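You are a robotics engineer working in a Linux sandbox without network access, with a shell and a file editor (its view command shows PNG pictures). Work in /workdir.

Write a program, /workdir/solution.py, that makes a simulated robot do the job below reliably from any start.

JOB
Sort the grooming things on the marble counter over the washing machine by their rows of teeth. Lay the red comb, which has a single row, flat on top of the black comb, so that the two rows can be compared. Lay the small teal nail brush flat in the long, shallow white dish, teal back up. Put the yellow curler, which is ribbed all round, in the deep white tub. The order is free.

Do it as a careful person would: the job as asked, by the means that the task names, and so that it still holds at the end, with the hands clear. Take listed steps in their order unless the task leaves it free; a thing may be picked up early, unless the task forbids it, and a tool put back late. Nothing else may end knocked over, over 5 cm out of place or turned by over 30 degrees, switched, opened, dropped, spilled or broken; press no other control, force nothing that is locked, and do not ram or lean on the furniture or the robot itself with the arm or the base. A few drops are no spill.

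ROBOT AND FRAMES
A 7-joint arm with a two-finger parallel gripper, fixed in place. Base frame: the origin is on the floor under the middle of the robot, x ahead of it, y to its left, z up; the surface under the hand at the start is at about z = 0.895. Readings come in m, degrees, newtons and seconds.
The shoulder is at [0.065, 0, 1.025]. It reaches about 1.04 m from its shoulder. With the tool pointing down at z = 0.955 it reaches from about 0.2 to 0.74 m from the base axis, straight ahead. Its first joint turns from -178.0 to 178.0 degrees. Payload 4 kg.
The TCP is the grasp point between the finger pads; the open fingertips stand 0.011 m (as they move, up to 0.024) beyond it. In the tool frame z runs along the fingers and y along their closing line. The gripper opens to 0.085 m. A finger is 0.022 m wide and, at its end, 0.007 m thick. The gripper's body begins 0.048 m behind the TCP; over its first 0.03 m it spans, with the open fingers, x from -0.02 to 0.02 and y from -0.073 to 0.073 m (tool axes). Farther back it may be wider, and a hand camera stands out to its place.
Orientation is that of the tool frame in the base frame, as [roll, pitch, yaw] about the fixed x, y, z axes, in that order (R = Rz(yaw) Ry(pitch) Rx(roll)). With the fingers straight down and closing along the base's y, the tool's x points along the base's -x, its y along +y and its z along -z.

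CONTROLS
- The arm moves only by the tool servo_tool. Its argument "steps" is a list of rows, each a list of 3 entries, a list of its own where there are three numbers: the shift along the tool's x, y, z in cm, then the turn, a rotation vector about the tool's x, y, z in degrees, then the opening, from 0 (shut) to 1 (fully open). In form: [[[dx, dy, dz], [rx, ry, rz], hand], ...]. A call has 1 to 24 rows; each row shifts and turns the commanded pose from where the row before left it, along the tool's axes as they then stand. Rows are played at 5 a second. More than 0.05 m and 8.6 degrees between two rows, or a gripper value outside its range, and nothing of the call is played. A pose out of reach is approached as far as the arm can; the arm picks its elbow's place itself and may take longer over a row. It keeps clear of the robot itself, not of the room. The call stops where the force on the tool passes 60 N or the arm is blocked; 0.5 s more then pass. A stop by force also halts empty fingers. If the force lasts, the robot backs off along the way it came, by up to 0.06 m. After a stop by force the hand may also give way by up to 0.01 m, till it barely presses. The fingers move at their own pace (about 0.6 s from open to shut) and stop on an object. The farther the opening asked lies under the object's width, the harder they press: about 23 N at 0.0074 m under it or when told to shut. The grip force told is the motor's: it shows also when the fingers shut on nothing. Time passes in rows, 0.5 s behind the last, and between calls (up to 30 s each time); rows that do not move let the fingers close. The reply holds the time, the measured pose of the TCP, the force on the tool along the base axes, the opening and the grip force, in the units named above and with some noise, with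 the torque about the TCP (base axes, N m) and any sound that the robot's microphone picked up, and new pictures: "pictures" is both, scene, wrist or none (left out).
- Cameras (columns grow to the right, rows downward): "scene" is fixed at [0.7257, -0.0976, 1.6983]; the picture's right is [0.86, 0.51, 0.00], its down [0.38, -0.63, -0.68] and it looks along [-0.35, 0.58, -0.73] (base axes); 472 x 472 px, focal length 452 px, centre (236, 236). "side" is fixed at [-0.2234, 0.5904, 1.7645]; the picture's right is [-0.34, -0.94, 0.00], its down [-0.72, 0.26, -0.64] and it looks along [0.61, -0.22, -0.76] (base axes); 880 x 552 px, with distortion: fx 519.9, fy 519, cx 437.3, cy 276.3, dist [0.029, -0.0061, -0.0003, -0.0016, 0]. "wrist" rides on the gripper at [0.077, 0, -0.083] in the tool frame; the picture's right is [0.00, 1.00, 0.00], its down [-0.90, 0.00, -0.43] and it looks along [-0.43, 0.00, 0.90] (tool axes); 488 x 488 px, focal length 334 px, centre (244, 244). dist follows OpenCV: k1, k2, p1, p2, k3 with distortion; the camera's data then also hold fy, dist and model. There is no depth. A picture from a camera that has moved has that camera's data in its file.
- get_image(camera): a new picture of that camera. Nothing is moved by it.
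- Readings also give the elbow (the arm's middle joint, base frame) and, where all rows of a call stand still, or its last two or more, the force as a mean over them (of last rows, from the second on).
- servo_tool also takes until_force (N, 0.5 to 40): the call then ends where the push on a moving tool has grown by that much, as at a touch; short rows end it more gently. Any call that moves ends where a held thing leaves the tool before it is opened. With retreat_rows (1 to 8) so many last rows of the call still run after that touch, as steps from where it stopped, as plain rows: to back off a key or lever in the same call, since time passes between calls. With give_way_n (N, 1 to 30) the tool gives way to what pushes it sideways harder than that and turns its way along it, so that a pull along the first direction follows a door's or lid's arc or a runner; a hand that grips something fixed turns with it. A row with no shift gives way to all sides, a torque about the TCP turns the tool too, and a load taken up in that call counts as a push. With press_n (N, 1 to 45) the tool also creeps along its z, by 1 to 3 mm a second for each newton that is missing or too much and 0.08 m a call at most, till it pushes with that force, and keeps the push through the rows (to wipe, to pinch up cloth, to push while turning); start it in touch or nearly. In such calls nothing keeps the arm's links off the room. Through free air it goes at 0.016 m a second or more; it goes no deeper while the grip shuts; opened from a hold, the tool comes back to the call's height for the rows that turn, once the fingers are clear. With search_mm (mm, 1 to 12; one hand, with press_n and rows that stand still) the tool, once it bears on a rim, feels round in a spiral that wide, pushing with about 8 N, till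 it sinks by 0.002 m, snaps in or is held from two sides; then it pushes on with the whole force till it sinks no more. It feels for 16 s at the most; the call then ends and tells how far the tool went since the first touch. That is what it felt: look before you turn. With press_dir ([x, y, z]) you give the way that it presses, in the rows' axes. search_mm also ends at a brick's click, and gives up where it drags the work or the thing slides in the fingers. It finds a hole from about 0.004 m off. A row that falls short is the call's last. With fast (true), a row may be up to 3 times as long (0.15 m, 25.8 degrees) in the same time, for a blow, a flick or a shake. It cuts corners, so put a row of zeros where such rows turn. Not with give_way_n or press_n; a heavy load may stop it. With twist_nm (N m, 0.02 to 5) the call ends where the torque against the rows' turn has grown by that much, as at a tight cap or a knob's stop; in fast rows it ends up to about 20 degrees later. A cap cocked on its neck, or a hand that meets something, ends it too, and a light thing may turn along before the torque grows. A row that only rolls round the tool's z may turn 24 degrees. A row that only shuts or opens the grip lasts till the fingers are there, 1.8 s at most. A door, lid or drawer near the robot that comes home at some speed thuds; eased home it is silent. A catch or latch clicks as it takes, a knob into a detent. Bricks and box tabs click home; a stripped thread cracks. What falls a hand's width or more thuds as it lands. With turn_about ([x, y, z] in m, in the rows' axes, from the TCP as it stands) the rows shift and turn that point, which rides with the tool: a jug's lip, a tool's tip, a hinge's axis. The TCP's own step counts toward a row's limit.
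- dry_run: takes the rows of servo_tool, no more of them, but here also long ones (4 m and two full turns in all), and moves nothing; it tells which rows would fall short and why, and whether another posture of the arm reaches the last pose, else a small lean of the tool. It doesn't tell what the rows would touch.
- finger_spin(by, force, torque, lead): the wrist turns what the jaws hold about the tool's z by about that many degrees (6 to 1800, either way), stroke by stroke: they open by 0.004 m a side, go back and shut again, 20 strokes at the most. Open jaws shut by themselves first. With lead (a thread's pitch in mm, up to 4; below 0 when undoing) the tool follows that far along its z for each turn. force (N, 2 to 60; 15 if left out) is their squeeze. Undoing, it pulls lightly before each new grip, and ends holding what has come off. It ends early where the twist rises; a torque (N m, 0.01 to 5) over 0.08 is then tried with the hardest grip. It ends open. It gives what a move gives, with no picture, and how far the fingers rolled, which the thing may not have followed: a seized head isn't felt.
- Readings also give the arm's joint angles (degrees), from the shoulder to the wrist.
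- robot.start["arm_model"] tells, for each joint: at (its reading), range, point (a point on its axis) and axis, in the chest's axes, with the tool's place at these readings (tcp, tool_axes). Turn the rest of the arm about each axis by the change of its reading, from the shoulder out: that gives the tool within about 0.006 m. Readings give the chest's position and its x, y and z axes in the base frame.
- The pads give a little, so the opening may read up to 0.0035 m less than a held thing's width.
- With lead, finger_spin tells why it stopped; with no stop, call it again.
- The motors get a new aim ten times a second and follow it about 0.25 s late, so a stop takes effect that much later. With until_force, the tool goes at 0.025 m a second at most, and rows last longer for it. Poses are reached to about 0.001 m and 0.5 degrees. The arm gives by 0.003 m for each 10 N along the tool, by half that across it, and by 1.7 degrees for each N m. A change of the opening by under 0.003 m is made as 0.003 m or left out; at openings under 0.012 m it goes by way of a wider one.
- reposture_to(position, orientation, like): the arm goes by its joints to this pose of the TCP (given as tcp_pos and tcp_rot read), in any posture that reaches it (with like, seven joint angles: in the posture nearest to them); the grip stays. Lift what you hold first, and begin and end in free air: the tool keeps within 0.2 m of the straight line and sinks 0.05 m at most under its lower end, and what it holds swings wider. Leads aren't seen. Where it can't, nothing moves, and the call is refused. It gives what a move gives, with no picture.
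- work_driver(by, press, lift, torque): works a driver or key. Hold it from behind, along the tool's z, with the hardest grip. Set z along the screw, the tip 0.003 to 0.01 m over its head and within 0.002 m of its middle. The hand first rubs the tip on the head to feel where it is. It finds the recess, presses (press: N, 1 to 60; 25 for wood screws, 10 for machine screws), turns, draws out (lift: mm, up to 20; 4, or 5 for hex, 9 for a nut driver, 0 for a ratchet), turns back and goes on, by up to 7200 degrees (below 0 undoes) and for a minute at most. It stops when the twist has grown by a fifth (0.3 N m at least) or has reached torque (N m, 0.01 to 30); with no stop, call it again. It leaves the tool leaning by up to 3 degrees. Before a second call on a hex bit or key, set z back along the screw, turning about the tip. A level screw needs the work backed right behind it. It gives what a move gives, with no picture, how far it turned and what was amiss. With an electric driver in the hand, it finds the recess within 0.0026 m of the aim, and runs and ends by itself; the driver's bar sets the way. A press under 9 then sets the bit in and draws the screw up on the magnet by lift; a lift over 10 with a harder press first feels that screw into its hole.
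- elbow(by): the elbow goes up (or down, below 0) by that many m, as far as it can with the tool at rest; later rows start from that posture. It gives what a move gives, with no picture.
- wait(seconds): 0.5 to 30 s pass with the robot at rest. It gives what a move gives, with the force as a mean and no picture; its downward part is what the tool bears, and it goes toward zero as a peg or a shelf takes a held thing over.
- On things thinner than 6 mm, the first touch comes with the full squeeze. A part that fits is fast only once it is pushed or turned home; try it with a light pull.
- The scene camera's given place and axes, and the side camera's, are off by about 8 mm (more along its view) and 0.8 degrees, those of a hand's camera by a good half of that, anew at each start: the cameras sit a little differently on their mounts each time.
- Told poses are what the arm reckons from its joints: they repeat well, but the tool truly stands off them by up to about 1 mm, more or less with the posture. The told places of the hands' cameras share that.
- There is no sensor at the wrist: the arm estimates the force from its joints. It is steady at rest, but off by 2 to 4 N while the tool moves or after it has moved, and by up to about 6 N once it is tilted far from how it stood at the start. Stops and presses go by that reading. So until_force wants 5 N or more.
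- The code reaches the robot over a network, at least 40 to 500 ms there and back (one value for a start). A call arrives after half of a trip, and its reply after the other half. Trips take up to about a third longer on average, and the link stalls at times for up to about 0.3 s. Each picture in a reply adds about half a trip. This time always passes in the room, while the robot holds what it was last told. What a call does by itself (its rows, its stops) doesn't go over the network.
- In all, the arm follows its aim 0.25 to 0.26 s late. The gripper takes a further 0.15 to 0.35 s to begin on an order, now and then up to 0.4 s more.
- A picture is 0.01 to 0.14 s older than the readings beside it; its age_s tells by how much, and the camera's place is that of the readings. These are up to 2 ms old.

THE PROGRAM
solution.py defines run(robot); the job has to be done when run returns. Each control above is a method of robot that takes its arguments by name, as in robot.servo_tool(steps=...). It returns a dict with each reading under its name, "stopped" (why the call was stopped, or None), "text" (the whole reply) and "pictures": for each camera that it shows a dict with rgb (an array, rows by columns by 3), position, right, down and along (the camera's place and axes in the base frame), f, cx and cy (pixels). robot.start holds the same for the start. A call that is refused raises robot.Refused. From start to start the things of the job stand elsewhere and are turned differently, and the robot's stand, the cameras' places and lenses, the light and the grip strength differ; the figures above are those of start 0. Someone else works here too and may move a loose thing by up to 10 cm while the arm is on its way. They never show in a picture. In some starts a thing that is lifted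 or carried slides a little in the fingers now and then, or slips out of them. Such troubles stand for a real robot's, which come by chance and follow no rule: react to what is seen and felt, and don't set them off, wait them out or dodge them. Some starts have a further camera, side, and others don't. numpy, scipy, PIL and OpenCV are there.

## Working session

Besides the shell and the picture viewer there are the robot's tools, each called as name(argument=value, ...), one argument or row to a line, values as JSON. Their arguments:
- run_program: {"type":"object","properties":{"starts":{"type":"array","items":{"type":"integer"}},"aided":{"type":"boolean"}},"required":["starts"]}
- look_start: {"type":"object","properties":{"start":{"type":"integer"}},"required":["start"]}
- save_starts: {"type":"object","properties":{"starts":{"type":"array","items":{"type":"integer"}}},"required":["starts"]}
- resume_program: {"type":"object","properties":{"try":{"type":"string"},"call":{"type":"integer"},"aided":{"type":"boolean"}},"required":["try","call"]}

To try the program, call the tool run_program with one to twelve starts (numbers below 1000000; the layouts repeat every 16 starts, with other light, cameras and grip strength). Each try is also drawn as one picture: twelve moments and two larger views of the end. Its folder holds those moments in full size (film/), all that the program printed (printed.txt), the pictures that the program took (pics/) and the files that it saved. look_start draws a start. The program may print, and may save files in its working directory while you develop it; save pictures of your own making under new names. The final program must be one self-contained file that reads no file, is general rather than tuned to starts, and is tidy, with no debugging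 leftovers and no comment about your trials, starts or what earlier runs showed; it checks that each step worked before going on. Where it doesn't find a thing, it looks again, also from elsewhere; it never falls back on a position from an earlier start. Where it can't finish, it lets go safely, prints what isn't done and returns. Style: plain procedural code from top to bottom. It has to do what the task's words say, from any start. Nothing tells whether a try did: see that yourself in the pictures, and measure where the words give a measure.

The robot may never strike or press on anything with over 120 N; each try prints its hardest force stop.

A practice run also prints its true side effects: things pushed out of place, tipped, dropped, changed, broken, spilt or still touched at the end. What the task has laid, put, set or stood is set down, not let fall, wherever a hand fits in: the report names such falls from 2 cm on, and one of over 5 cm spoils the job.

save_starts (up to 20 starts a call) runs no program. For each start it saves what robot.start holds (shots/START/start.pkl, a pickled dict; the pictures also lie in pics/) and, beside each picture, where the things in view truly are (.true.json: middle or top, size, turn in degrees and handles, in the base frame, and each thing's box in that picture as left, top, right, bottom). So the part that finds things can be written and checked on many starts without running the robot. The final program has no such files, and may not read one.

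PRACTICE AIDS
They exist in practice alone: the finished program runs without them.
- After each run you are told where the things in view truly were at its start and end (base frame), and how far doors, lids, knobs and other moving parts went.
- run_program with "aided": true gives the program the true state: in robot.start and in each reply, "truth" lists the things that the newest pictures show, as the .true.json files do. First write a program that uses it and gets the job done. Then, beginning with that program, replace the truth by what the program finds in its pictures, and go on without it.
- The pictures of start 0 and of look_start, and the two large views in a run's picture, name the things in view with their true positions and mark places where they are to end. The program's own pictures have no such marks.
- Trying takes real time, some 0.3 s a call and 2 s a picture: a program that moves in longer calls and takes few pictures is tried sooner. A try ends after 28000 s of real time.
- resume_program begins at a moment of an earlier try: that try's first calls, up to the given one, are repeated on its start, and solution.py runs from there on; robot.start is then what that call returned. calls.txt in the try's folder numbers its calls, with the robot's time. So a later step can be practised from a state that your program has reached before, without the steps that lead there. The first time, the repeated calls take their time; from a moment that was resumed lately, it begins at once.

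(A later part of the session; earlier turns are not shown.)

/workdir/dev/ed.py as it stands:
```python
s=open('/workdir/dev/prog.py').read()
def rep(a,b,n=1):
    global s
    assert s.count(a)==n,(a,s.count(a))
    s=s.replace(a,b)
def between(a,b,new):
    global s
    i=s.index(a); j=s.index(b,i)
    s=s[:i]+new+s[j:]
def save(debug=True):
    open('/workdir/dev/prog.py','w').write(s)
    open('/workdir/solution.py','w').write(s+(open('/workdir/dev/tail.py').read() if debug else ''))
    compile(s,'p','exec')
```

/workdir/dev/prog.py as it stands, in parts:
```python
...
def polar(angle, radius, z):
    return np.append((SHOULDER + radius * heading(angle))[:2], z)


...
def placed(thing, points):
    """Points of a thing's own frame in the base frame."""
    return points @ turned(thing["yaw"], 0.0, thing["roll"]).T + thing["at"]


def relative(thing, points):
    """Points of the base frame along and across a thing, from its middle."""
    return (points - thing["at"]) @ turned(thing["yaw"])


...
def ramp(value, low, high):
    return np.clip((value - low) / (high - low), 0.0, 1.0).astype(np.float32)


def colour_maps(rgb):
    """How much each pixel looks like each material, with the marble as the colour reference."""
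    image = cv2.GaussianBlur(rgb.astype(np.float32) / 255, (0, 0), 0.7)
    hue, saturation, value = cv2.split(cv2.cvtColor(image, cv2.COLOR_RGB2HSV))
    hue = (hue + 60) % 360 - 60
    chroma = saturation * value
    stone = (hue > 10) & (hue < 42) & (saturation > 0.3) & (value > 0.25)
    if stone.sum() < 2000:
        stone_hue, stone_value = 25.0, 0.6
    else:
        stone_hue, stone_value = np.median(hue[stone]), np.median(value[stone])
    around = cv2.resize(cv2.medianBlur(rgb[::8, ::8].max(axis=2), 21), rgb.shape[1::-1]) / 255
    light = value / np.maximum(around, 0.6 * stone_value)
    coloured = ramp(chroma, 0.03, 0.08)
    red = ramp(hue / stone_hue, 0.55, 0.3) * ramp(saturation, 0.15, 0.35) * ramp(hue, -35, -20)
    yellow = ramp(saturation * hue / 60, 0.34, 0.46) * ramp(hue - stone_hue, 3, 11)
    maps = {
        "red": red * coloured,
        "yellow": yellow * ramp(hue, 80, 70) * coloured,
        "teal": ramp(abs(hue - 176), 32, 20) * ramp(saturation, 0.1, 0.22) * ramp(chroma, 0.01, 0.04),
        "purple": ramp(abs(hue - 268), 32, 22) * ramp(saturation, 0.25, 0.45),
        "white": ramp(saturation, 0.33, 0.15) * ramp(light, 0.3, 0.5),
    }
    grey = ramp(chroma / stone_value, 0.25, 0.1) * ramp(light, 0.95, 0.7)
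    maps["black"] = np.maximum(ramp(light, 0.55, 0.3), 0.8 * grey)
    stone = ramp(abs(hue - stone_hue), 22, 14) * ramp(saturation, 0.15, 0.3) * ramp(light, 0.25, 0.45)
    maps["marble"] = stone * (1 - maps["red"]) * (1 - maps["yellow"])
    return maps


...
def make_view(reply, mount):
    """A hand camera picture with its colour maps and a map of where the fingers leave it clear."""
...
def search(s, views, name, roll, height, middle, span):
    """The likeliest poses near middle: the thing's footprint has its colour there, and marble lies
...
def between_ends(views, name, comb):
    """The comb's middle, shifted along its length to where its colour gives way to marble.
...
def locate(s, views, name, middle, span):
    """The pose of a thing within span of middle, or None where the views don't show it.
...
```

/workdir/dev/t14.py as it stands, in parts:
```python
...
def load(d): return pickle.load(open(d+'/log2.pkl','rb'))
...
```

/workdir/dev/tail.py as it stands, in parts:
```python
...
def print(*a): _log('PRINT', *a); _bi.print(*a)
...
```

```bash
cd /workdir/dev; cp prog.py prog_020.py; python3 - <<'E'
from ed import *
rep('ramp(saturation * hue / 60, 0.34, 0.46) * ramp(hue - stone_hue, 3, 11)','ramp(saturation * hue / 60, 0.34, 0.45) * ramp(hue - stone_hue, -3, 3)')
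save()
E
cat > t15.py <<'E'
import pickle,sys,glob,re,numpy as np
sys.path.insert(0,'/workdir/dev')
import prog as P, prog_020 as Q
from multiprocessing import Pool
def one(d):
    R,m,f=pickle.load(open(d+'/log2.pkl','rb'))
    T=open(d+'/trace.txt').read().split('\n'); out=[]; things={}; sv=[]; pic=None
    for l in T:
        if l.startswith('t'):
            k=re.search(r'PIC(\d+)',l); pic=int(k[1]) if k else pic; tag=l.split()[1]
        k=re.search(r'-> (tub|curler) (None|\[([-\d. ]+)\] yaw(\S+) roll(\S+) m([\d.]+))',l)
        if not k: continue
        old=None if k[2]=='None' else {'at':np.append(np.array(k[3].split(),float),.925),'yaw':float(k[4]),'roll':int(k[5]),'views':[1]}
        if k[1]=='curler':
            s={'things':things,'free':f}
            if 'survey' in tag:
                t=P.locate(s,[P.make_view(r,m) for r in R[pic-5:pic+1]],'curler',P.polar(50,.55,0),.48)
            elif 'inspect_tub' in tag: t=P.locate(s,[P.make_view(R[pic],m)],'curler',things['tub']['at'],.09)
            else: t=P.locate(s,[P.make_view(R[pic],m)],'curler',things['curler']['at'],.18)
            out.append((d[-11:],pic,tag[-18:],None if old is None else float(k[6]),None if t is None else round(t['match'],2),
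                        None if t is None or old is None else (round(np.linalg.norm((t['at']-old['at'])[:2])*1000,1),old['roll'],t['roll'])))
        if old: things[k[1]]=old
    return out
if __name__=='__main__':
    with Pool(2) as p: O=sum(p.map(one,sorted(glob.glob('/workdir/runs/01[4-9]_*')+glob.glob('/workdir/runs/02*')+glob.glob('/workdir/runs/009_start50'))),[])
    print(len(O))
    for o in O:
        if (o[3] is None)!=(o[4] is None) or (o[5] and (o[5][0]>3 or o[5][1]!=o[5][2] or o[4]<0.5)): print(o)
    print(np.percentile([o[4] for o in O if o[4]],[0,1,5,50]))
E
OMP_NUM_THREADS=1 python3 t15.py
```

```text
403
('014_start51', 27, 'ght>inspect>travel', 0.34, np.float32(0.76), (np.float64(0.8), 90, 0))
('014_start51', 28, 'ke>close_in>travel', 0.39, np.float32(0.75), (np.float64(7.1), 90, 0))
('014_start51', 29, 'ake>close_in>lower', 0.45, np.float32(0.74), (np.float64(11.7), 90, 0))
('014_start51', 30, 'ke>close_in>travel', 0.37, np.float32(0.75), (np.float64(4.4), 90, 0))
('014_start51', 31, 'ake>close_in>lower', 0.46, np.float32(0.75), (np.float64(12.3), 90, 0))
('014_start51', 32, 'ke>close_in>travel', 0.34, np.float32(0.72), (np.float64(4.2), 90, 0))
('014_start51', 33, 'ake>close_in>lower', 0.41, np.float32(0.7), (np.float64(13.0), 90, 0))
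('014_start51', 34, 'ke>close_in>travel', 0.38, np.float32(0.73), (np.float64(4.2), 90, 0))
('014_start51', 35, 'ake>close_in>lower', 0.41, np.float32(0.64), (np.float64(13.2), 90, 0))
('014_start51', 36, 'ke>close_in>travel', 0.35, np.float32(0.74), (np.float64(5.5), 90, 0))
('014_start51', 37, 'ake>close_in>lower', 0.36, np.float32(0.65), (np.float64(12.6), 90, 0))
('014_start51', 38, 'ke>close_in>travel', 0.37, np.float32(0.73), (np.float64(4.9), 90, 0))
('014_start51', 39, 'ake>close_in>lower', 0.36, np.float32(0.64), (np.float64(12.3), 90, 0))
('014_start51', 40, 'ke>close_in>travel', 0.37, np.float32(0.73), (np.float64(4.7), 90, 0))
('014_start51', 41, 'ake>close_in>lower', 0.36, np.float32(0.64), (np.float64(12.2), 90, 0))
('014_start51', 42, 'ke>close_in>travel', 0.38, np.float32(0.73), (np.float64(5.0), 90, 0))
('014_start51', 43, 'ake>close_in>lower', 0.39, np.float32(0.64), (np.float64(31.7), 90, 0))
('015_start51', 20, 'ght>inspect>travel', 0.82, None, None)
('017_start69', 55, 'survey>travel', 0.47, np.float32(0.48), (np.float64(0.0), 0, 0))
('020_start90', 8, 'ake>close_in>lower', 0.53, np.float32(0.55), (np.float64(50.8), 90, 0))
[0.47999999 0.55000001 0.63999999 0.73000002]
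```

```bash
cd /workdir/dev; awk 'length>110 {print FNR": "length}' prog.py; python3 -m pyflakes prog.py 2>&1 | head; python3 - <<'E'
import ast,re,collections
src=open('prog.py').read(); t=ast.parse(src)
names=collections.Counter(n.id for n in ast.walk(t) if isinstance(n,ast.Name) and isinstance(n.ctx,ast.Load))
for n in t.body:
    if isinstance(n,ast.FunctionDef):
        if not names[n.name]: print('unused fn',n.name)
        loads={x.id for x in ast.walk(n) if isinstance(x,ast.Name) and isinstance(x.ctx,ast.Load)}
        for x in ast.walk(n):
            if isinstance(x,ast.Name) and isinstance(x.ctx,ast.Store) and x.id not in loads and x.id!='_': print('unused var',n.name,x.id)
            if isinstance(x,ast.arg) and x.arg not in loads: print('unused arg',n.name,x.arg)
    if isinstance(n,ast.Assign):
        for x in ast.walk(n.targets[0]):
            if isinstance(x,ast.Name) and not names[x.id]: print('unused const',x.id)
print([l for l in src.split('\n') if re.search(r'open\(|pickle|debug|trial|start \d|truth',l)])
E
sed -n '/^def between_ends/,/^def teeth_side/p;/^def plausible/,/^# ----/p' prog.py
```

```text
python3.13: No module named pyflakes
[]
def between_ends(views, name, comb):
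    """The comb's middle, shifted along its length to where its colour gives way to marble.
    Where neither end is in sight, it stays as it is."""
    length = np.arange(-0.17, 0.1705, 0.001)
    strip = placed(comb, patch(length, np.linspace(-0.0125, 0.0125, 12), 0.002))
    (colour, clear), (marble, _) = seen(views, SHAPES[name][0], strip), seen(views, "marble", strip)
    shown = clear.mean(axis=1)
    present = (colour * clear).max(axis=1) - np.where(clear > 0.5, marble, 1.0).min(axis=1)
    evidence = (present * shown * (shown > 0.25)).sum(axis=0)
    score = np.convolve(evidence, np.ones(round(SHAPES[name][1] / 0.001)), "same") - 50 * abs(length)
    return placed(comb, np.array([length[score.argmax()], 0.0, 0.0]))


def refine(views, name, guess):
    """The pose near a guess that fits the views, with how well it fits."""
    roll = guess["roll"]
    start = np.append(guess["at"][:2], COUNTER + dict(STANCES[name])[roll])
    yaw, yaw_step = (0.0, 0.0) if "curler" in name and roll == 0 else (guess["yaw"], 5.0)
    x = fit_outline(views, name, lambda x: (start + [x[0], x[1], 0.0], turned(yaw + x[2], 0.0, roll)),
                    np.array([0.004, 0.004, yaw_step]), np.zeros(3))
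    thing = {"at": start + [x[0], x[1], 0.0], "yaw": yaw + x[2], "roll": roll, "views": views}
    if "comb" in name:
        level = placed(thing, relative(thing, start) * [1, 0, 0])
        thing["at"] = between_ends(views, name, dict(thing, at=level))
    match, sight = outline_match(views, name, thing["at"], turned(thing["yaw"], 0.0, roll))
    return dict(thing, match=match * likeness(views, name, thing), sight=sight)


def teeth_side(comb):
def plausible(s, name, fit):
    """Whether a fit is good enough. Far from the thing's last place it must be better."""
    far = np.linalg.norm(fit["at"] - s["things"].get(name, fit)["at"]) > 0.13
    return (fit["match"] > (0.5 if far else 0.28) and fit["sight"] > 0.24 * np.sqrt(len(fit["views"]))
            and in_bounds(s, name, fit["at"]))


def locate(s, views, name, middle, span):
    """The pose of a thing within span of middle, or None where the views don't show it.
    A comb's yaw is the one that has its teeth on its -y side."""
    last = s["things"].get(name)
    if name == "black comb":
        views = [without(view, "red") for view in views]
    guesses = [pose for stance in STANCES[name] for pose in search(s, views, name, *stance, middle, span)]
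    fits = [refine(views, name, guess) for guess in guesses + ([last] if last else [])]
    fits = [fit for fit in fits if plausible(s, name, fit)]
    if not fits:
        return None

    def merit(fit):
        trust = 1.0
        if last and last["views"] and fit["roll"] == last["roll"]:
            trust = 1.3 if np.linalg.norm(fit["at"] - last["at"]) < 0.006 else 1.15
        return trust * fit["match"] * np.sqrt(min(fit["sight"], len(views) / 2))

    thing = max(fits, key=merit)
    if last and abs(wrap(thing["yaw"] - last["yaw"])) > 90:
        thing = reversed_pose(thing)
    if "comb" in name and teeth_side(thing) > (0.7 if last else 0.0):
        thing = reversed_pose(thing)
    return thing


# ---------------------------------------------------------------- the arm's limits and the room
```

```bash
cd /workdir/dev; python3 - <<'E'
from ed import *
rep('''        level = placed(thing, relative(thing, start) * [1, 0, 0])
        thing["at"] = between_ends(views, name, dict(thing, at=level))''','''        abreast = placed(thing, relative(thing, start) * [1, 0, 0])
        thing["at"] = between_ends(views, name, dict(thing, at=abreast))''')
save(debug=False)
E
cmp prog.py ../solution.py && echo clean; tail -5 ../solution.py
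```

```text
clean
            if aim:
                setbacks[aim] += 1
            let_go(s)
    missing = [aim for aim, (_, done) in jobs.items() if not done(s)]
    print("Not done: " + ", ".join(missing) if missing else "All three things are in their places.")
```

run_program(
  starts=[96,97,98,99,100,101,102,103],
)

```text
start 96: the program ran to its end; ended at 228 s after 88 calls; force stops 0; side effects: none; picture: runs/021_start96/film.png
truly, at the start (base frame, m): comb middle [0.35, 0.389, 0.897], turned 120.0 degrees; comb middle [0.546, 0.252, 0.897], turned 12.0 degrees; bench nail brush middle [0.239, 0.488, 0.911], turned 125.0 degrees; wax disc dish top [0.181, 0.639, 0.899], turned -45.0 degrees; hair curler middle [0.38, 0.26, 0.925], turned -91.0 degrees; cotton wool ball middle [0.39, 0.424, 0.902]; washing machine programme dial middle [0.34, 0.19, 0.757], turned to 0.0 degrees (shut 0.0, open 270.0)
truly, at the end (base frame, m): comb middle [0.544, 0.254, 0.901], turned 12.0 degrees; comb middle [0.546, 0.252, 0.897], turned 12.0 degrees; bench nail brush middle [0.198, 0.624, 0.915], turned -45.0 degrees; wax disc dish top [0.181, 0.639, 0.899], turned -45.0 degrees; hair curler middle [0.677, 0.49, 0.929], turned -46.0 degrees; cotton wool ball middle [0.39, 0.424, 0.902]; white plastic tub middle [0.689, 0.499, 0.934], turned -45.0 degrees
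truly, parts that move: washing machine programme dial turns from 0 (shut) to 270 (open) degrees: 0 at the start, 0 to 0 on the way, 0 at the end; right woven basket lid turns from 0 (shut) to 92 (open) degrees: -0 at the start, -0 to -0 on the way, -0 at the end; towel radiator return valve turns from 0 (shut) to 180 (open) degrees: 180 at the start, 180 to 180 on the way, 180 at the end; left woven basket lid turns from 0 (shut) to 92 (open) degrees: -0 at the start, -0 to -0 on the way, -0 at the end; washing machine door turns from 0 (shut) to 125 (open) degrees: 0 at the start, 0 to 0 on the way, 0 at the end
All three things are in their places.

start 97: the program ran to its end; ended at 210 s after 82 calls; force stops 0; side effects: none; picture: runs/021_start97/film.png
truly, at the start (base frame, m): comb middle [0.361, 0.348, 0.897], turned -104.0 degrees; comb middle [0.533, 0.326, 0.897], turned -101.0 degrees; bench nail brush middle [0.246, 0.441, 0.911], turned 70.0 degrees; wax disc dish top [0.199, 0.621, 0.899], turned -45.0 degrees; hair curler middle [0.436, 0.265, 0.925], turned -37.0 degrees; white plastic tub top [0.707, 0.481, 0.899], turned -45.0 degrees; wax disc dish middle [0.199, 0.621, 0.901], turned -45.0 degrees; washing machine power key middle [0.111, 0.425, 0.768], slid to -0.0 (shut 0.0, open 0.004); cotton wool ball middle [0.355, 0.459, 0.902]; washing machine half load key middle [0.14, 0.396, 0.768], slid to -0.0 (shut 0.0, open 0.004)
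truly, at the end (base frame, m): comb middle [0.534, 0.326, 0.901], turned -101.0 degrees; comb middle [0.533, 0.327, 0.897], turned -101.0 degrees; bench nail brush middle [0.202, 0.622, 0.915], turned -45.0 degrees; wax disc dish top [0.199, 0.621, 0.899], turned -45.0 degrees; hair curler middle [0.697, 0.468, 0.929], turned 8.0 degrees; cotton wool ball middle [0.355, 0.459, 0.902]; white plastic tub middle [0.707, 0.481, 0.934], turned -45.0 degrees
truly, parts that move: washing machine power key slides from 0 (shut) to 4 (open) mm: -0 at the start, -0 to -0 on the way, -0 at the end; washing machine half load key slides from 0 (shut) to 4 (open) mm: -0 at the start, -0 to -0 on the way, -0 at the end; washing machine programme dial turns from 0 (shut) to 270 (open) degrees: 0 at the start, 0 to 0 on the way, 0 at the end; right woven basket lid turns from 0 (shut) to 92 (open) degrees: -0 at the start, -0 to -0 on the way, -0 at the end; towel radiator return valve turns from 0 (shut) to 180 (open) degrees: 180 at the start, 180 to 180 on the way, 180 at the end
All three things are in their places.

start 98: the program ran to its end; ended at 216 s after 95 calls; force stops 0; side effects: none; picture: runs/021_start98/film.png
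truly, at the start (base frame, m): comb middle [0.179, 0.295, 0.897], turned 105.0 degrees; comb middle [0.424, 0.317, 0.897], turned -12.0 degrees; bench nail brush middle [0.213, 0.407, 0.911], turned -75.0 degrees; wax disc dish top [0.112, 0.566, 0.899], turned -45.0 degrees; hair curler middle [0.365, 0.233, 0.925], turned 83.0 degrees; white plastic tub top [0.62, 0.427, 0.899], turned -45.0 degrees; cotton wool ball middle [0.284, 0.388, 0.902]; washing machine programme dial middle [0.234, 0.155, 0.757], turned to 0.0 degrees (shut 0.0, open 270.0)
truly, at the end (base frame, m): comb middle [0.422, 0.318, 0.901], turned -11.0 degrees; comb middle [0.424, 0.317, 0.897], turned -12.0 degrees; bench nail brush middle [0.126, 0.55, 0.915], turned 135.0 degrees; wax disc dish top [0.112, 0.566, 0.899], turned -45.0 degrees; hair curler middle [0.61, 0.417, 0.929], turned 109.0 degrees; white plastic tub top [0.62, 0.427, 0.899], turned -45.0 degrees; cotton wool ball middle [0.284, 0.388, 0.902]; white plastic tub middle [0.62, 0.427, 0.934], turned -45.0 degrees; hair curler middle [0.648, 0.455, 0.929], turned -45.0 degrees; towel radiator return valve middle [0.602, 0.588, 1.3], turned to 180.0 degrees (shut 0.0, open 180.0); manicure case middle [0.715, 0.508, 0.971], turned -45.0 degrees; light blue cleaning cloth middle [0.365, 0.675, 1.171], its own corners [[0.34, 0.683, 1.155], [0.415, 0.624, 1.157], [0.457, 0.688, 1.155], [0.278, 0.767, 1.158]], 41% lying open; washing machine programme dial middle [0.234, 0.155, 0.757], turned to 0.0 degrees (shut 0.0, open 270.0)
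truly, parts that move: washing machine programme dial turns from 0 (shut) to 270 (open) degrees: 0 at the start, 0 to 0 on the way, 0 at the end; right woven basket lid turns from 0 (shut) to 92 (open) degrees: -0 at the start, -0 to -0 on the way, -0 at the end; towel radiator return valve turns from 0 (shut) to 180 (open) degrees: 180 at the start, 180 to 180 on the way, 180 at the end; left woven basket lid turns from 0 (shut) to 92 (open) degrees: -0 at the start, -0 to -0 on the way, -0 at the end; washing machine door turns from 0 (shut) to 125 (open) degrees: 0 at the start, 0 to 0 on the way, 0 at the end
All three things are in their places.

start 99: the program ran to its end; ended at 233 s after 91 calls; force stops 0; side effects: none; picture: runs/021_start99/film.png
truly, at the start (base frame, m): comb middle [0.311, 0.433, 0.897], turned 58.0 degrees; comb middle [0.458, 0.382, 0.897], turned -62.0 degrees; bench nail brush middle [0.178, 0.447, 0.911], turned -81.0 degrees; wax disc dish top [0.218, 0.673, 0.899], turned -45.0 degrees; hair curler middle [0.423, 0.255, 0.925], turned -1.0 degrees; white plastic tub top [0.725, 0.533, 0.899], turned -45.0 degrees; cotton wool ball middle [0.39, 0.494, 0.902]
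truly, at the end (base frame, m): comb middle [0.458, 0.382, 0.901], turned -62.0 degrees; comb middle [0.458, 0.382, 0.897], turned -62.0 degrees; bench nail brush middle [0.233, 0.657, 0.915], turned 135.0 degrees; wax disc dish top [0.218, 0.673, 0.899], turned -45.0 degrees; hair curler middle [0.716, 0.522, 0.929], turned 46.0 degrees; white plastic tub top [0.726, 0.533, 0.899], turned -45.0 degrees; cotton wool ball middle [0.39, 0.494, 0.902]; washing machine programme dial middle [0.34, 0.261, 0.757], turned to 0.0 degrees (shut 0.0, open 270.0)
truly, parts that move: washing machine programme dial turns from 0 (shut) to 270 (open) degrees: 0 at the start, 0 to 0 on the way, 0 at the end; towel radiator return valve turns from 0 (shut) to 180 (open) degrees: 180 at the start, 180 to 180 on the way, 180 at the end; right woven basket lid turns from 0 (shut) to 92 (open) degrees: -0 at the start, -0 to -0 on the way, -0 at the end; washing machine half load key slides from 0 (shut) to 4 (open) mm: -0 at the start, -0 to -0 on the way, -0 at the end; washing machine door turns from 0 (shut) to 125 (open) degrees: 0 at the start, 0 to 0 on the way, 0 at the end
All three things are in their places.

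start 100: the program ran to its end; ended at 224 s after 88 calls; force stops 0; side effects: none; picture: runs/021_start100/film.png
truly, at the start (base frame, m): comb middle [0.229, 0.286, 0.897], turned 138.0 degrees; comb middle [0.482, 0.34, 0.897], turned 22.0 degrees; bench nail brush middle [0.204, 0.48, 0.911], turned -17.0 degrees; wax disc dish top [0.13, 0.619, 0.899], turned -45.0 degrees; hair curler middle [0.34, 0.265, 0.925], turned 71.0 degrees; white plastic tub top [0.638, 0.48, 0.899], turned -45.0 degrees
truly, at the end (base frame, m): comb middle [0.481, 0.341, 0.901], turned 22.0 degrees; comb middle [0.483, 0.34, 0.897], turned 22.0 degrees; bench nail brush middle [0.15, 0.607, 0.915], turned -45.0 degrees; wax disc dish top [0.13, 0.619, 0.899], turned -45.0 degrees; hair curler middle [0.627, 0.47, 0.929], turned 107.0 degrees; white plastic tub top [0.638, 0.48, 0.899], turned -45.0 degrees; cotton wool ball middle [0.319, 0.424, 0.902]; white plastic tub middle [0.638, 0.48, 0.934], turned -45.0 degrees; hair curler middle [0.666, 0.508, 0.929], turned -45.0 degrees; washing machine programme dial middle [0.269, 0.19, 0.757], turned to 0.0 degrees (shut 0.0, open 270.0)
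truly, parts that move: washing machine programme dial turns from 0 (shut) to 270 (open) degrees: 0 at the start, 0 to 0 on the way, 0 at the end; right woven basket lid turns from 0 (shut) to 92 (open) degrees: -0 at the start, -0 to -0 on the way, -0 at the end; towel radiator return valve turns from 0 (shut) to 180 (open) degrees: 180 at the start, 180 to 180 on the way, 180 at the end; washing machine door turns from 0 (shut) to 125 (open) degrees: 0 at the start, 0 to 0 on the way, 0 at the end
All three things are in their places.

start 101: the program ran to its end; ended at 224 s after 97 calls; force stops 0; side effects: none; picture: runs/021_start101/film.png
truly, at the start (base frame, m): comb middle [0.345, 0.194, 0.897], turned -159.0 degrees; comb middle [0.499, 0.189, 0.897], turned -110.0 degrees; bench nail brush middle [0.111, 0.432, 0.911], turned 159.0 degrees; wax disc dish top [0.227, 0.552, 0.899], turned 155.0 degrees; hair curler middle [0.291, 0.393, 0.925], turned -43.0 degrees; white plastic tub top [0.668, 0.449, 0.899], turned -45.0 degrees; wax disc dish middle [0.227, 0.552, 0.901], turned 155.0 degrees; cotton wool ball middle [0.319, 0.424, 0.902]; washing machine half load key middle [0.104, 0.361, 0.768], slid to -0.0 (shut 0.0, open 0.004)
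truly, at the end (base frame, m): comb middle [0.5, 0.193, 0.901], turned -110.0 degrees; comb middle [0.499, 0.189, 0.897], turned -110.0 degrees; bench nail brush middle [0.225, 0.553, 0.915], turned 154.0 degrees; wax disc dish top [0.227, 0.552, 0.899], turned 155.0 degrees; hair curler middle [0.659, 0.439, 0.929], turned -59.0 degrees; white plastic tub top [0.668, 0.449, 0.899], turned -45.0 degrees; cotton wool ball middle [0.319, 0.424, 0.902]; white plastic tub middle [0.668, 0.449, 0.934], turned -45.0 degrees; hair curler middle [0.696, 0.478, 0.929], turned -45.0 degrees
truly, parts that move: washing machine half load key slides from 0 (shut) to 4 (open) mm: -0 at the start, -0 to -0 on the way, -0 at the end; washing machine programme dial turns from 0 (shut) to 270 (open) degrees: 0 at the start, 0 to 0 on the way, 0 at the end; right woven basket lid turns from 0 (shut) to 92 (open) degrees: -0 at the start, -0 to -0 on the way, -0 at the end; towel radiator return valve turns from 0 (shut) to 180 (open) degrees: 180 at the start, 180 to 180 on the way, 180 at the end; dotted shoe rack clear flap turns from 0 (shut) to 170 (open) degrees: -0 at the start, -0 to -0 on the way, -0 at the end
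All three things are in their places.

start 102: the program ran to its end; ended at 266 s after 92 calls; force stops 0; side effects: none; picture: runs/021_start102/film.png
truly, at the start (base frame, m): comb middle [0.342, 0.244, 0.897], turned -53.0 degrees; comb middle [0.559, 0.297, 0.897], turned -69.0 degrees; bench nail brush middle [0.182, 0.431, 0.911], turned -31.0 degrees; wax disc dish top [0.238, 0.521, 0.899], turned 151.0 degrees; hair curler middle [0.44, 0.13, 0.925], turned -103.0 degrees; white plastic tub top [0.727, 0.405, 0.899], turned -45.0 degrees; wax disc dish middle [0.238, 0.521, 0.901], turned 151.0 degrees; cotton wool ball middle [0.355, 0.459, 0.902]; washing machine half load key middle [0.139, 0.396, 0.768], slid to -0.0 (shut 0.0, open 0.004); washing machine power key middle [0.111, 0.425, 0.768], slid to -0.0 (shut 0.0, open 0.004)
truly, at the end (base frame, m): comb middle [0.56, 0.297, 0.901], turned -69.0 degrees; comb middle [0.559, 0.297, 0.897], turned -69.0 degrees; bench nail brush middle [0.238, 0.52, 0.915], turned -29.0 degrees; wax disc dish top [0.238, 0.521, 0.899], turned 151.0 degrees; hair curler middle [0.718, 0.394, 0.929], turned -27.0 degrees; white plastic tub top [0.727, 0.405, 0.899], turned -45.0 degrees; cotton wool ball middle [0.355, 0.459, 0.902]; white plastic tub middle [0.727, 0.405, 0.934], turned -45.0 degrees; washing machine programme dial middle [0.304, 0.225, 0.757], turned to 0.0 degrees (shut 0.0, open 270.0); wax disc dish middle [0.238, 0.521, 0.901], turned 151.0 degrees; hair curler middle [0.756, 0.434, 0.929], turned -45.0 degrees
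truly, parts that move: washing machine half load key slides from 0 (shut) to 4 (open) mm: -0 at the start, -0 to -0 on the way, -0 at the end; washing machine power key slides from 0 (shut) to 4 (open) mm: -0 at the start, -0 to -0 on the way, -0 at the end; washing machine programme dial turns from 0 (shut) to 270 (open) degrees: 0 at the start, 0 to 0 on the way, 0 at the end; right woven basket lid turns from 0 (shut) to 92 (open) degrees: -0 at the start, -0 to -0 on the way, -0 at the end; towel radiator return valve turns from 0 (shut) to 180 (open) degrees: 180 at the start, 180 to 180 on the way, 180 at the end; dotted shoe rack clear flap turns from 0 (shut) to 170 (open) degrees: -0 at the start, -0 to -0 on the way, -0 at the end; door thumb turn turns from 0 (shut) to 90 (open) degrees: -0 at the start, -0 to -0 on the way, -0 at the end; washing machine soap drawer slides from 0 (shut) to 150 (open) mm: 0 at the start, 0 to 0 on the way, 0 at the end
All three things are in their places.

start 103: the program ran to its end; ended at 208 s after 89 calls; force stops 0; side effects: none; picture: runs/021_start103/film.png
truly, at the start (base frame, m): comb middle [0.369, 0.36, 0.897], turned 33.0 degrees; comb middle [0.44, 0.285, 0.897], turned -143.0 degrees; bench nail brush middle [0.236, 0.397, 0.911], turned 103.0 degrees; wax disc dish top [0.27, 0.528, 0.899], turned 135.0 degrees; hair curler middle [0.52, 0.192, 0.925], turned 1.0 degrees; white plastic tub top [0.728, 0.46, 0.899], turned -45.0 degrees; wax disc dish middle [0.27, 0.528, 0.901], turned 135.0 degrees; cotton wool ball middle [0.355, 0.459, 0.902]
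truly, at the end (base frame, m): comb middle [0.44, 0.284, 0.901], turned -143.0 degrees; comb middle [0.441, 0.285, 0.897], turned -143.0 degrees; bench nail brush middle [0.269, 0.527, 0.915], turned 135.0 degrees; wax disc dish top [0.27, 0.528, 0.899], turned 135.0 degrees; hair curler middle [0.718, 0.449, 0.929], turned 51.0 degrees; white plastic tub top [0.728, 0.46, 0.899], turned -45.0 degrees; cotton wool ball middle [0.355, 0.459, 0.902]; washing machine programme dial middle [0.304, 0.225, 0.757], turned to 0.0 degrees (shut 0.0, open 270.0); wax disc dish middle [0.27, 0.528, 0.901], turned 135.0 degrees; white plastic tub middle [0.728, 0.46, 0.934], turned -45.0 degrees
truly, parts that move: washing machine programme dial turns from 0 (shut) to 270 (open) degrees: 0 at the start, 0 to 0 on the way, 0 at the end; right woven basket lid turns from 0 (shut) to 92 (open) degrees: -0 at the start, -0 to -0 on the way, -0 at the end; towel radiator return valve turns from 0 (shut) to 180 (open) degrees: 180 at the start, 180 to 180 on the way, 180 at the end; dotted shoe rack clear flap turns from 0 (shut) to 170 (open) degrees: -0 at the start, -0 to -0 on the way, -0 at the end; washing machine door turns from 0 (shut) to 125 (open) degrees: 0 at the start, 0 to 0 on the way, 0 at the end
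All three things are in their places.
```

run_program(
  starts=[104,105,106,107,108,109,110,111],
)

```text
start 104: the program ran to its end; ended at 506 s after 209 calls; force stops 0; side effects: none; picture: runs/022_start104/film.png
truly, at the start (base frame, m): comb middle [0.33, 0.335, 0.897], turned 179.0 degrees; comb middle [0.616, 0.344, 0.897], turned -19.0 degrees; bench nail brush middle [0.271, 0.496, 0.911], turned 130.0 degrees; wax disc dish top [0.243, 0.648, 0.899], turned -45.0 degrees; hair curler middle [0.452, 0.24, 0.925], turned -1.0 degrees; white plastic tub top [0.751, 0.508, 0.899], turned -45.0 degrees
truly, at the end (base frame, m): comb middle [0.617, 0.344, 0.901], turned -19.0 degrees; comb middle [0.616, 0.345, 0.897], turned -19.0 degrees; bench nail brush middle [0.242, 0.649, 0.915], turned 135.0 degrees; wax disc dish top [0.243, 0.648, 0.899], turned -45.0 degrees; hair curler middle [0.742, 0.498, 0.929], turned 81.0 degrees; white plastic tub top [0.751, 0.508, 0.899], turned -45.0 degrees; cotton wool ball middle [0.39, 0.494, 0.902]; washing machine programme dial middle [0.34, 0.261, 0.757], turned to 0.0 degrees (shut 0.0, open 270.0); wax disc dish middle [0.243, 0.648, 0.901], turned -45.0 degrees
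truly, parts that move: washing machine programme dial turns from 0 (shut) to 270 (open) degrees: 0 at the start, 0 to 0 on the way, 0 at the end; right woven basket lid turns from 0 (shut) to 92 (open) degrees: -0 at the start, -0 to -0 on the way, -0 at the end; towel radiator return valve turns from 0 (shut) to 180 (open) degrees: 180 at the start, 180 to 180 on the way, 180 at the end; dotted shoe rack clear flap turns from 0 (shut) to 170 (open) degrees: -0 at the start, -0 to -0 on the way, -0 at the end; washing machine door turns from 0 (shut) to 125 (open) degrees: 0 at the start, 0 to 0 on the way, 0 at the end
Setback: the red comb slipped out of the fingers
Setback: the fingers didn't get hold of the red comb
Setback: the fingers didn't get hold of the red comb
Setback: the fingers didn't get hold of the red comb
All three things are in their places.

start 105: the program ran to its end; ended at 244 s after 85 calls; force stops 0; side effects: none; picture: runs/022_start105/film.png
truly, at the start (base frame, m): comb middle [0.279, 0.389, 0.897], turned -120.0 degrees; comb middle [0.564, 0.369, 0.897], turned 115.0 degrees; bench nail brush middle [0.225, 0.552, 0.911], turned 122.0 degrees; wax disc dish top [0.32, 0.626, 0.899], turned -50.0 degrees; hair curler middle [0.477, 0.466, 0.925], turned -145.0 degrees; washing machine power key middle [0.147, 0.46, 0.768], slid to -0.0 (shut 0.0, open 0.004); washing machine half load key middle [0.175, 0.432, 0.768], slid to -0.0 (shut 0.0, open 0.004); cotton wool ball middle [0.39, 0.494, 0.902]
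truly, at the end (base frame, m): comb middle [0.563, 0.368, 0.901], turned 115.0 degrees; comb middle [0.564, 0.37, 0.897], turned 115.0 degrees; bench nail brush middle [0.327, 0.617, 0.915], turned -50.0 degrees; wax disc dish top [0.32, 0.626, 0.899], turned -50.0 degrees; hair curler middle [0.749, 0.488, 0.929], turned -177.0 degrees; cotton wool ball middle [0.39, 0.494, 0.902]; washing machine programme dial middle [0.34, 0.261, 0.757], turned to 0.0 degrees (shut 0.0, open 270.0)
truly, parts that move: washing machine power key slides from 0 (shut) to 4 (open) mm: -0 at the start, -0 to -0 on the way, -0 at the end; washing machine half load key slides from 0 (shut) to 4 (open) mm: -0 at the start, -0 to -0 on the way, -0 at the end; washing machine programme dial turns from 0 (shut) to 270 (open) degrees: 0 at the start, 0 to 0 on the way, 0 at the end; right woven basket lid turns from 0 (shut) to 92 (open) degrees: -0 at the start, -0 to -0 on the way, -0 at the end; towel radiator return valve turns from 0 (shut) to 180 (open) degrees: 180 at the start, 180 to 180 on the way, 180 at the end; towel radiator supply valve turns from 0 (shut) to 180 (open) degrees: 0 at the start, 0 to 0 on the way, 0 at the end; washing machine soap drawer slides from 0 (shut) to 150 (open) mm: 0 at the start, 0 to 0 on the way, 0 at the end; washing machine door turns from 0 (shut) to 125 (open) degrees: 0 at the start, 0 to 0 on the way, 0 at the end
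All three things are in their places.

start 106: the program ran to its end; ended at 222 s after 89 calls; force stops 0; side effects: none; picture: runs/022_start106/film.png
truly, at the start (base frame, m): comb middle [0.358, 0.28, 0.897], turned 45.0 degrees; comb middle [0.497, 0.308, 0.897], turned -34.0 degrees; bench nail brush middle [0.144, 0.45, 0.911], turned 164.0 degrees; wax disc dish top [0.232, 0.542, 0.899], turned -49.0 degrees; hair curler middle [0.444, 0.243, 0.925], turned -144.0 degrees; washing machine programme dial middle [0.269, 0.19, 0.757], turned to 0.0 degrees (shut 0.0, open 270.0)
truly, at the end (base frame, m): comb middle [0.496, 0.309, 0.901], turned -34.0 degrees; comb middle [0.497, 0.308, 0.897], turned -34.0 degrees; bench nail brush middle [0.232, 0.542, 0.915], turned 131.0 degrees; wax disc dish top [0.232, 0.542, 0.899], turned -49.0 degrees; hair curler middle [0.675, 0.421, 0.929], turned -130.0 degrees; cotton wool ball middle [0.319, 0.424, 0.902]; white plastic tub middle [0.686, 0.432, 0.934], turned -45.0 degrees; hair curler middle [0.714, 0.46, 0.929], turned -45.0 degrees; washing machine programme dial middle [0.269, 0.19, 0.757], turned to 0.0 degrees (shut 0.0, open 270.0); wax disc dish middle [0.232, 0.542, 0.901], turned -49.0 degrees
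truly, parts that move: washing machine programme dial turns from 0 (shut) to 270 (open) degrees: 0 at the start, 0 to 0 on the way, 0 at the end; right woven basket lid turns from 0 (shut) to 92 (open) degrees: -0 at the start, -0 to -0 on the way, -0 at the end; towel radiator return valve turns from 0 (shut) to 180 (open) degrees: 180 at the start, 180 to 180 on the way, 180 at the end; towel radiator supply valve turns from 0 (shut) to 180 (open) degrees: 0 at the start, 0 to 0 on the way, 0 at the end; washing machine door turns from 0 (shut) to 125 (open) degrees: 0 at the start, 0 to 0 on the way, 0 at the end
All three things are in their places.

start 107: the program ran to its end; ended at 216 s after 92 calls; force stops 0; side effects: none; picture: runs/022_start107/film.png
truly, at the start (base frame, m): comb middle [0.371, 0.19, 0.897], turned 138.0 degrees; comb middle [0.475, 0.372, 0.897], turned -11.0 degrees; bench nail brush middle [0.206, 0.39, 0.911], turned 152.0 degrees; wax disc dish top [0.291, 0.502, 0.899], turned -133.0 degrees; hair curler middle [0.398, 0.253, 0.925], turned -34.0 degrees; cotton wool ball middle [0.355, 0.459, 0.902]; wax disc dish middle [0.291, 0.502, 0.901], turned -133.0 degrees
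truly, at the end (base frame, m): comb middle [0.475, 0.373, 0.901], turned -11.0 degrees; comb middle [0.475, 0.373, 0.897], turned -11.0 degrees; bench nail brush middle [0.272, 0.488, 0.915], turned 47.0 degrees; wax disc dish top [0.291, 0.502, 0.899], turned -133.0 degrees; hair curler middle [0.709, 0.387, 0.929], turned -60.0 degrees; cotton wool ball middle [0.355, 0.459, 0.902]; wax disc dish middle [0.291, 0.502, 0.901], turned -133.0 degrees; white plastic tub middle [0.719, 0.397, 0.934], turned -45.0 degrees; washing machine programme dial middle [0.304, 0.225, 0.757], turned to 0.0 degrees (shut 0.0, open 270.0); hair curler middle [0.747, 0.425, 0.929], turned -45.0 degrees
truly, parts that move: washing machine programme dial turns from 0 (shut) to 270 (open) degrees: 0 at the start, 0 to 0 on the way, 0 at the end; right woven basket lid turns from 0 (shut) to 92 (open) degrees: -0 at the start, -0 to -0 on the way, -0 at the end; towel radiator return valve turns from 0 (shut) to 180 (open) degrees: 180 at the start, 180 to 180 on the way, 180 at the end; towel radiator supply valve turns from 0 (shut) to 180 (open) degrees: 0 at the start, 0 to 0 on the way, 0 at the end; dotted shoe rack clear flap turns from 0 (shut) to 170 (open) degrees: -0 at the start, -0 to -0 on the way, -0 at the end; washing machine half load key slides from 0 (shut) to 4 (open) mm: -0 at the start, -0 to -0 on the way, -0 at the end; washing machine power key slides from 0 (shut) to 4 (open) mm: -0 at the start, -0 to -0 on the way, -0 at the end; washing machine soap drawer slides from 0 (shut) to 150 (open) mm: 0 at the start, 0 to 0 on the way, 0 at the end
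All three things are in their places.

start 108: the program ran to its end; ended at 226 s after 87 calls; force stops 0; side effects: none; picture: runs/022_start108/film.png
truly, at the start (base frame, m): comb middle [0.317, 0.335, 0.897], turned -45.0 degrees; comb middle [0.421, 0.363, 0.897], turned -4.0 degrees; bench nail brush middle [0.16, 0.448, 0.911], turned 159.0 degrees; wax disc dish top [0.235, 0.556, 0.899], turned 136.0 degrees; hair curler middle [0.293, 0.266, 0.925], turned -163.0 degrees; white plastic tub top [0.725, 0.463, 0.899], turned -45.0 degrees; cotton wool ball middle [0.355, 0.459, 0.902]; wax disc dish middle [0.235, 0.556, 0.901], turned 136.0 degrees; washing machine half load key middle [0.139, 0.396, 0.768], slid to -0.0 (shut 0.0, open 0.004); washing machine programme dial middle [0.304, 0.225, 0.757], turned to 0.0 degrees (shut 0.0, open 270.0)
truly, at the end (base frame, m): comb middle [0.42, 0.364, 0.901], turned -4.0 degrees; comb middle [0.421, 0.363, 0.897], turned -4.0 degrees; bench nail brush middle [0.234, 0.555, 0.915], turned 136.0 degrees; wax disc dish top [0.235, 0.556, 0.899], turned 136.0 degrees; hair curler middle [0.714, 0.451, 0.929], turned -107.0 degrees; white plastic tub top [0.725, 0.463, 0.899], turned -45.0 degrees; cotton wool ball middle [0.355, 0.459, 0.902]; washing machine programme dial middle [0.304, 0.225, 0.757], turned to 0.0 degrees (shut 0.0, open 270.0); white plastic tub middle [0.725, 0.463, 0.934], turned -45.0 degrees; wax disc dish middle [0.235, 0.556, 0.901], turned 136.0 degrees
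truly, parts that move: washing machine half load key slides from 0 (shut) to 4 (open) mm: -0 at the start, -0 to -0 on the way, -0 at the end; washing machine programme dial turns from 0 (shut) to 270 (open) degrees: 0 at the start, 0 to 0 on the way, 0 at the end; right woven basket lid turns from 0 (shut) to 92 (open) degrees: -0 at the start, -0 to -0 on the way, -0 at the end; towel radiator return valve turns from 0 (shut) to 180 (open) degrees: 180 at the start, 180 to 180 on the way, 180 at the end; towel radiator supply valve turns from 0 (shut) to 180 (open) degrees: 0 at the start, 0 to 0 on the way, 0 at the end; washing machine door turns from 0 (shut) to 125 (open) degrees: 0 at the start, 0 to 0 on the way, 0 at the end
All three things are in their places.

start 109: the program ran to its end; ended at 251 s after 123 calls; force stops 0; side effects: none; picture: runs/022_start109/film.png
truly, at the start (base frame, m): comb middle [0.431, 0.098, 0.897], turned -48.0 degrees; comb middle [0.537, 0.221, 0.897], turned 47.0 degrees; bench nail brush middle [0.204, 0.313, 0.911], turned 177.0 degrees; wax disc dish top [0.227, 0.53, 0.899], turned 168.0 degrees; hair curler middle [0.339, 0.285, 0.925], turned -115.0 degrees; white plastic tub top [0.666, 0.344, 0.899], turned -45.0 degrees; door thumb turn middle [0.124, -0.254, 1.007], turned to -0.0 degrees (shut 0.0, open 90.0); door lever middle [0.136, -0.318, 1.1], turned to -0.0 degrees (shut 0.0, open 35.0)
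truly, at the end (base frame, m): comb middle [0.539, 0.223, 0.901], turned 47.0 degrees; comb middle [0.537, 0.221, 0.897], turned 47.0 degrees; bench nail brush middle [0.205, 0.537, 0.915], turned -13.0 degrees; wax disc dish top [0.227, 0.53, 0.899], turned 168.0 degrees; hair curler middle [0.656, 0.332, 0.929], turned -120.0 degrees; white plastic tub top [0.666, 0.344, 0.899], turned -45.0 degrees; cotton wool ball middle [0.319, 0.424, 0.902]; white plastic tub middle [0.666, 0.344, 0.934], turned -45.0 degrees; hair curler middle [0.694, 0.372, 0.929], turned -45.0 degrees; manicure case middle [0.761, 0.425, 0.971], turned -45.0 degrees; wax disc dish middle [0.227, 0.53, 0.901], turned 168.0 degrees
truly, parts that move: door thumb turn turns from 0 (shut) to 90 (open) degrees: -0 at the start, -0 to -0 on the way, -0 at the end; door lever turns from 0 (shut) to 35 (open) degrees: -0 at the start, -0 to -0 on the way, -0 at the end; washing machine programme dial turns from 0 (shut) to 270 (open) degrees: 0 at the start, 0 to 0 on the way, 0 at the end; right woven basket lid turns from 0 (shut) to 92 (open) degrees: -0 at the start, -0 to -0 on the way, -0 at the end; towel radiator return valve turns from 0 (shut) to 180 (open) degrees: 180 at the start, 180 to 180 on the way, 180 at the end; dotted shoe rack clear flap turns from 0 (shut) to 170 (open) degrees: -0 at the start, -0 to -0 on the way, -0 at the end
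All three things are in their places.

start 110: the program ran to its end; ended at 225 s after 94 calls; force stops 0; side effects: none; picture: runs/022_start110/film.png
truly, at the start (base frame, m): comb middle [0.287, 0.319, 0.897], turned -160.0 degrees; comb middle [0.558, 0.358, 0.897], turned 44.0 degrees; bench nail brush middle [0.155, 0.413, 0.911], turned -143.0 degrees; wax disc dish top [0.148, 0.673, 0.899], turned -45.0 degrees; hair curler middle [0.446, 0.362, 0.925], turned 84.0 degrees; white plastic tub top [0.655, 0.533, 0.899], turned -45.0 degrees; cotton wool ball middle [0.355, 0.459, 0.902]; washing machine half load key middle [0.139, 0.396, 0.768], slid to -0.0 (shut 0.0, open 0.004); washing machine power key middle [0.111, 0.425, 0.768], slid to -0.0 (shut 0.0, open 0.004); wax disc dish middle [0.148, 0.673, 0.901], turned -45.0 degrees; washing machine programme dial middle [0.304, 0.225, 0.757], turned to 0.0 degrees (shut 0.0, open 270.0)
truly, at the end (base frame, m): comb middle [0.561, 0.36, 0.901], turned 43.0 degrees; comb middle [0.559, 0.358, 0.897], turned 44.0 degrees; bench nail brush middle [0.156, 0.666, 0.915], turned -45.0 degrees; wax disc dish top [0.148, 0.673, 0.899], turned -45.0 degrees; hair curler middle [0.645, 0.52, 0.929], turned 130.0 degrees; white plastic tub top [0.655, 0.533, 0.899], turned -45.0 degrees; cotton wool ball middle [0.355, 0.459, 0.902]; washing machine programme dial middle [0.304, 0.225, 0.757], turned to 0.0 degrees (shut 0.0, open 270.0); white plastic tub middle [0.655, 0.533, 0.934], turned -45.0 degrees
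truly, parts that move: washing machine half load key slides from 0 (shut) to 4 (open) mm: -0 at the start, -0 to -0 on the way, -0 at the end; washing machine power key slides from 0 (shut) to 4 (open) mm: -0 at the start, -0 to -0 on the way, -0 at the end; washing machine programme dial turns from 0 (shut) to 270 (open) degrees: 0 at the start, 0 to 0 on the way, 0 at the end; right woven basket lid turns from 0 (shut) to 92 (open) degrees: -0 at the start, -0 to -0 on the way, -0 at the end; towel radiator return valve turns from 0 (shut) to 180 (open) degrees: 180 at the start, 180 to 180 on the way, 180 at the end; washing machine door turns from 0 (shut) to 125 (open) degrees: 0 at the start, 0 to 0 on the way, 0 at the end
All three things are in their places.

start 111: the program ran to its end; ended at 227 s after 89 calls; force stops 0; side effects: none; picture: runs/022_start111/film.png
truly, at the start (base frame, m): comb middle [0.264, 0.275, 0.897], turned -70.0 degrees; comb middle [0.53, 0.25, 0.897], turned -140.0 degrees; bench nail brush middle [0.092, 0.425, 0.911], turned -62.0 degrees; wax disc dish top [0.218, 0.512, 0.899], turned -41.0 degrees; hair curler middle [0.405, 0.238, 0.925], turned -168.0 degrees; cotton wool ball middle [0.319, 0.424, 0.902]; wax disc dish middle [0.218, 0.512, 0.901], turned -41.0 degrees; washing machine programme dial middle [0.269, 0.19, 0.757], turned to 0.0 degrees (shut 0.0, open 270.0); washing machine half load key middle [0.104, 0.361, 0.768], slid to -0.0 (shut 0.0, open 0.004); washing machine power key middle [0.076, 0.389, 0.768], slid to -0.0 (shut 0.0, open 0.004); light blue cleaning cloth middle [0.4, 0.71, 1.171], its own corners [[0.376, 0.718, 1.155], [0.451, 0.659, 1.157], [0.492,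 0.723, 1.155], [0.313, 0.802, 1.158]], 41% lying open
truly, at the end (base frame, m): comb middle [0.531, 0.25, 0.901], turned -140.0 degrees; comb middle [0.53, 0.251, 0.897], turned -140.0 degrees; bench nail brush middle [0.221, 0.513, 0.915], turned -40.0 degrees; wax disc dish top [0.218, 0.512, 0.899], turned -41.0 degrees; hair curler middle [0.683, 0.358, 0.929], turned -152.0 degrees; cotton wool ball middle [0.319, 0.424, 0.902]; white plastic tub middle [0.693, 0.371, 0.934], turned -45.0 degrees; hair curler middle [0.721, 0.399, 0.929], turned -45.0 degrees; wax disc dish middle [0.218, 0.512, 0.901], turned -41.0 degrees; washing machine programme dial middle [0.269, 0.19, 0.757], turned to 0.0 degrees (shut 0.0, open 270.0)
truly, parts that move: washing machine programme dial turns from 0 (shut) to 270 (open) degrees: 0 at the start, 0 to 0 on the way, 0 at the end; washing machine half load key slides from 0 (shut) to 4 (open) mm: -0 at the start, -0 to -0 on the way, -0 at the end; washing machine power key slides from 0 (shut) to 4 (open) mm: -0 at the start, -0 to -0 on the way, -0 at the end; right woven basket lid turns from 0 (shut) to 92 (open) degrees: -0 at the start, -0 to -0 on the way, -0 at the end; towel radiator return valve turns from 0 (shut) to 180 (open) degrees: 180 at the start, 180 to 180 on the way, 180 at the end; towel radiator supply valve turns from 0 (shut) to 180 (open) degrees: 0 at the start, 0 to 0 on the way, 0 at the end; dotted shoe rack clear flap turns from 0 (shut) to 170 (open) degrees: -0 at the start, -0 to -0 on the way, -0 at the end; washing machine soap drawer slides from 0 (shut) to 150 (open) mm: 0 at the start, 0 to 0 on the way, 0 at the end
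All three things are in their places.
```

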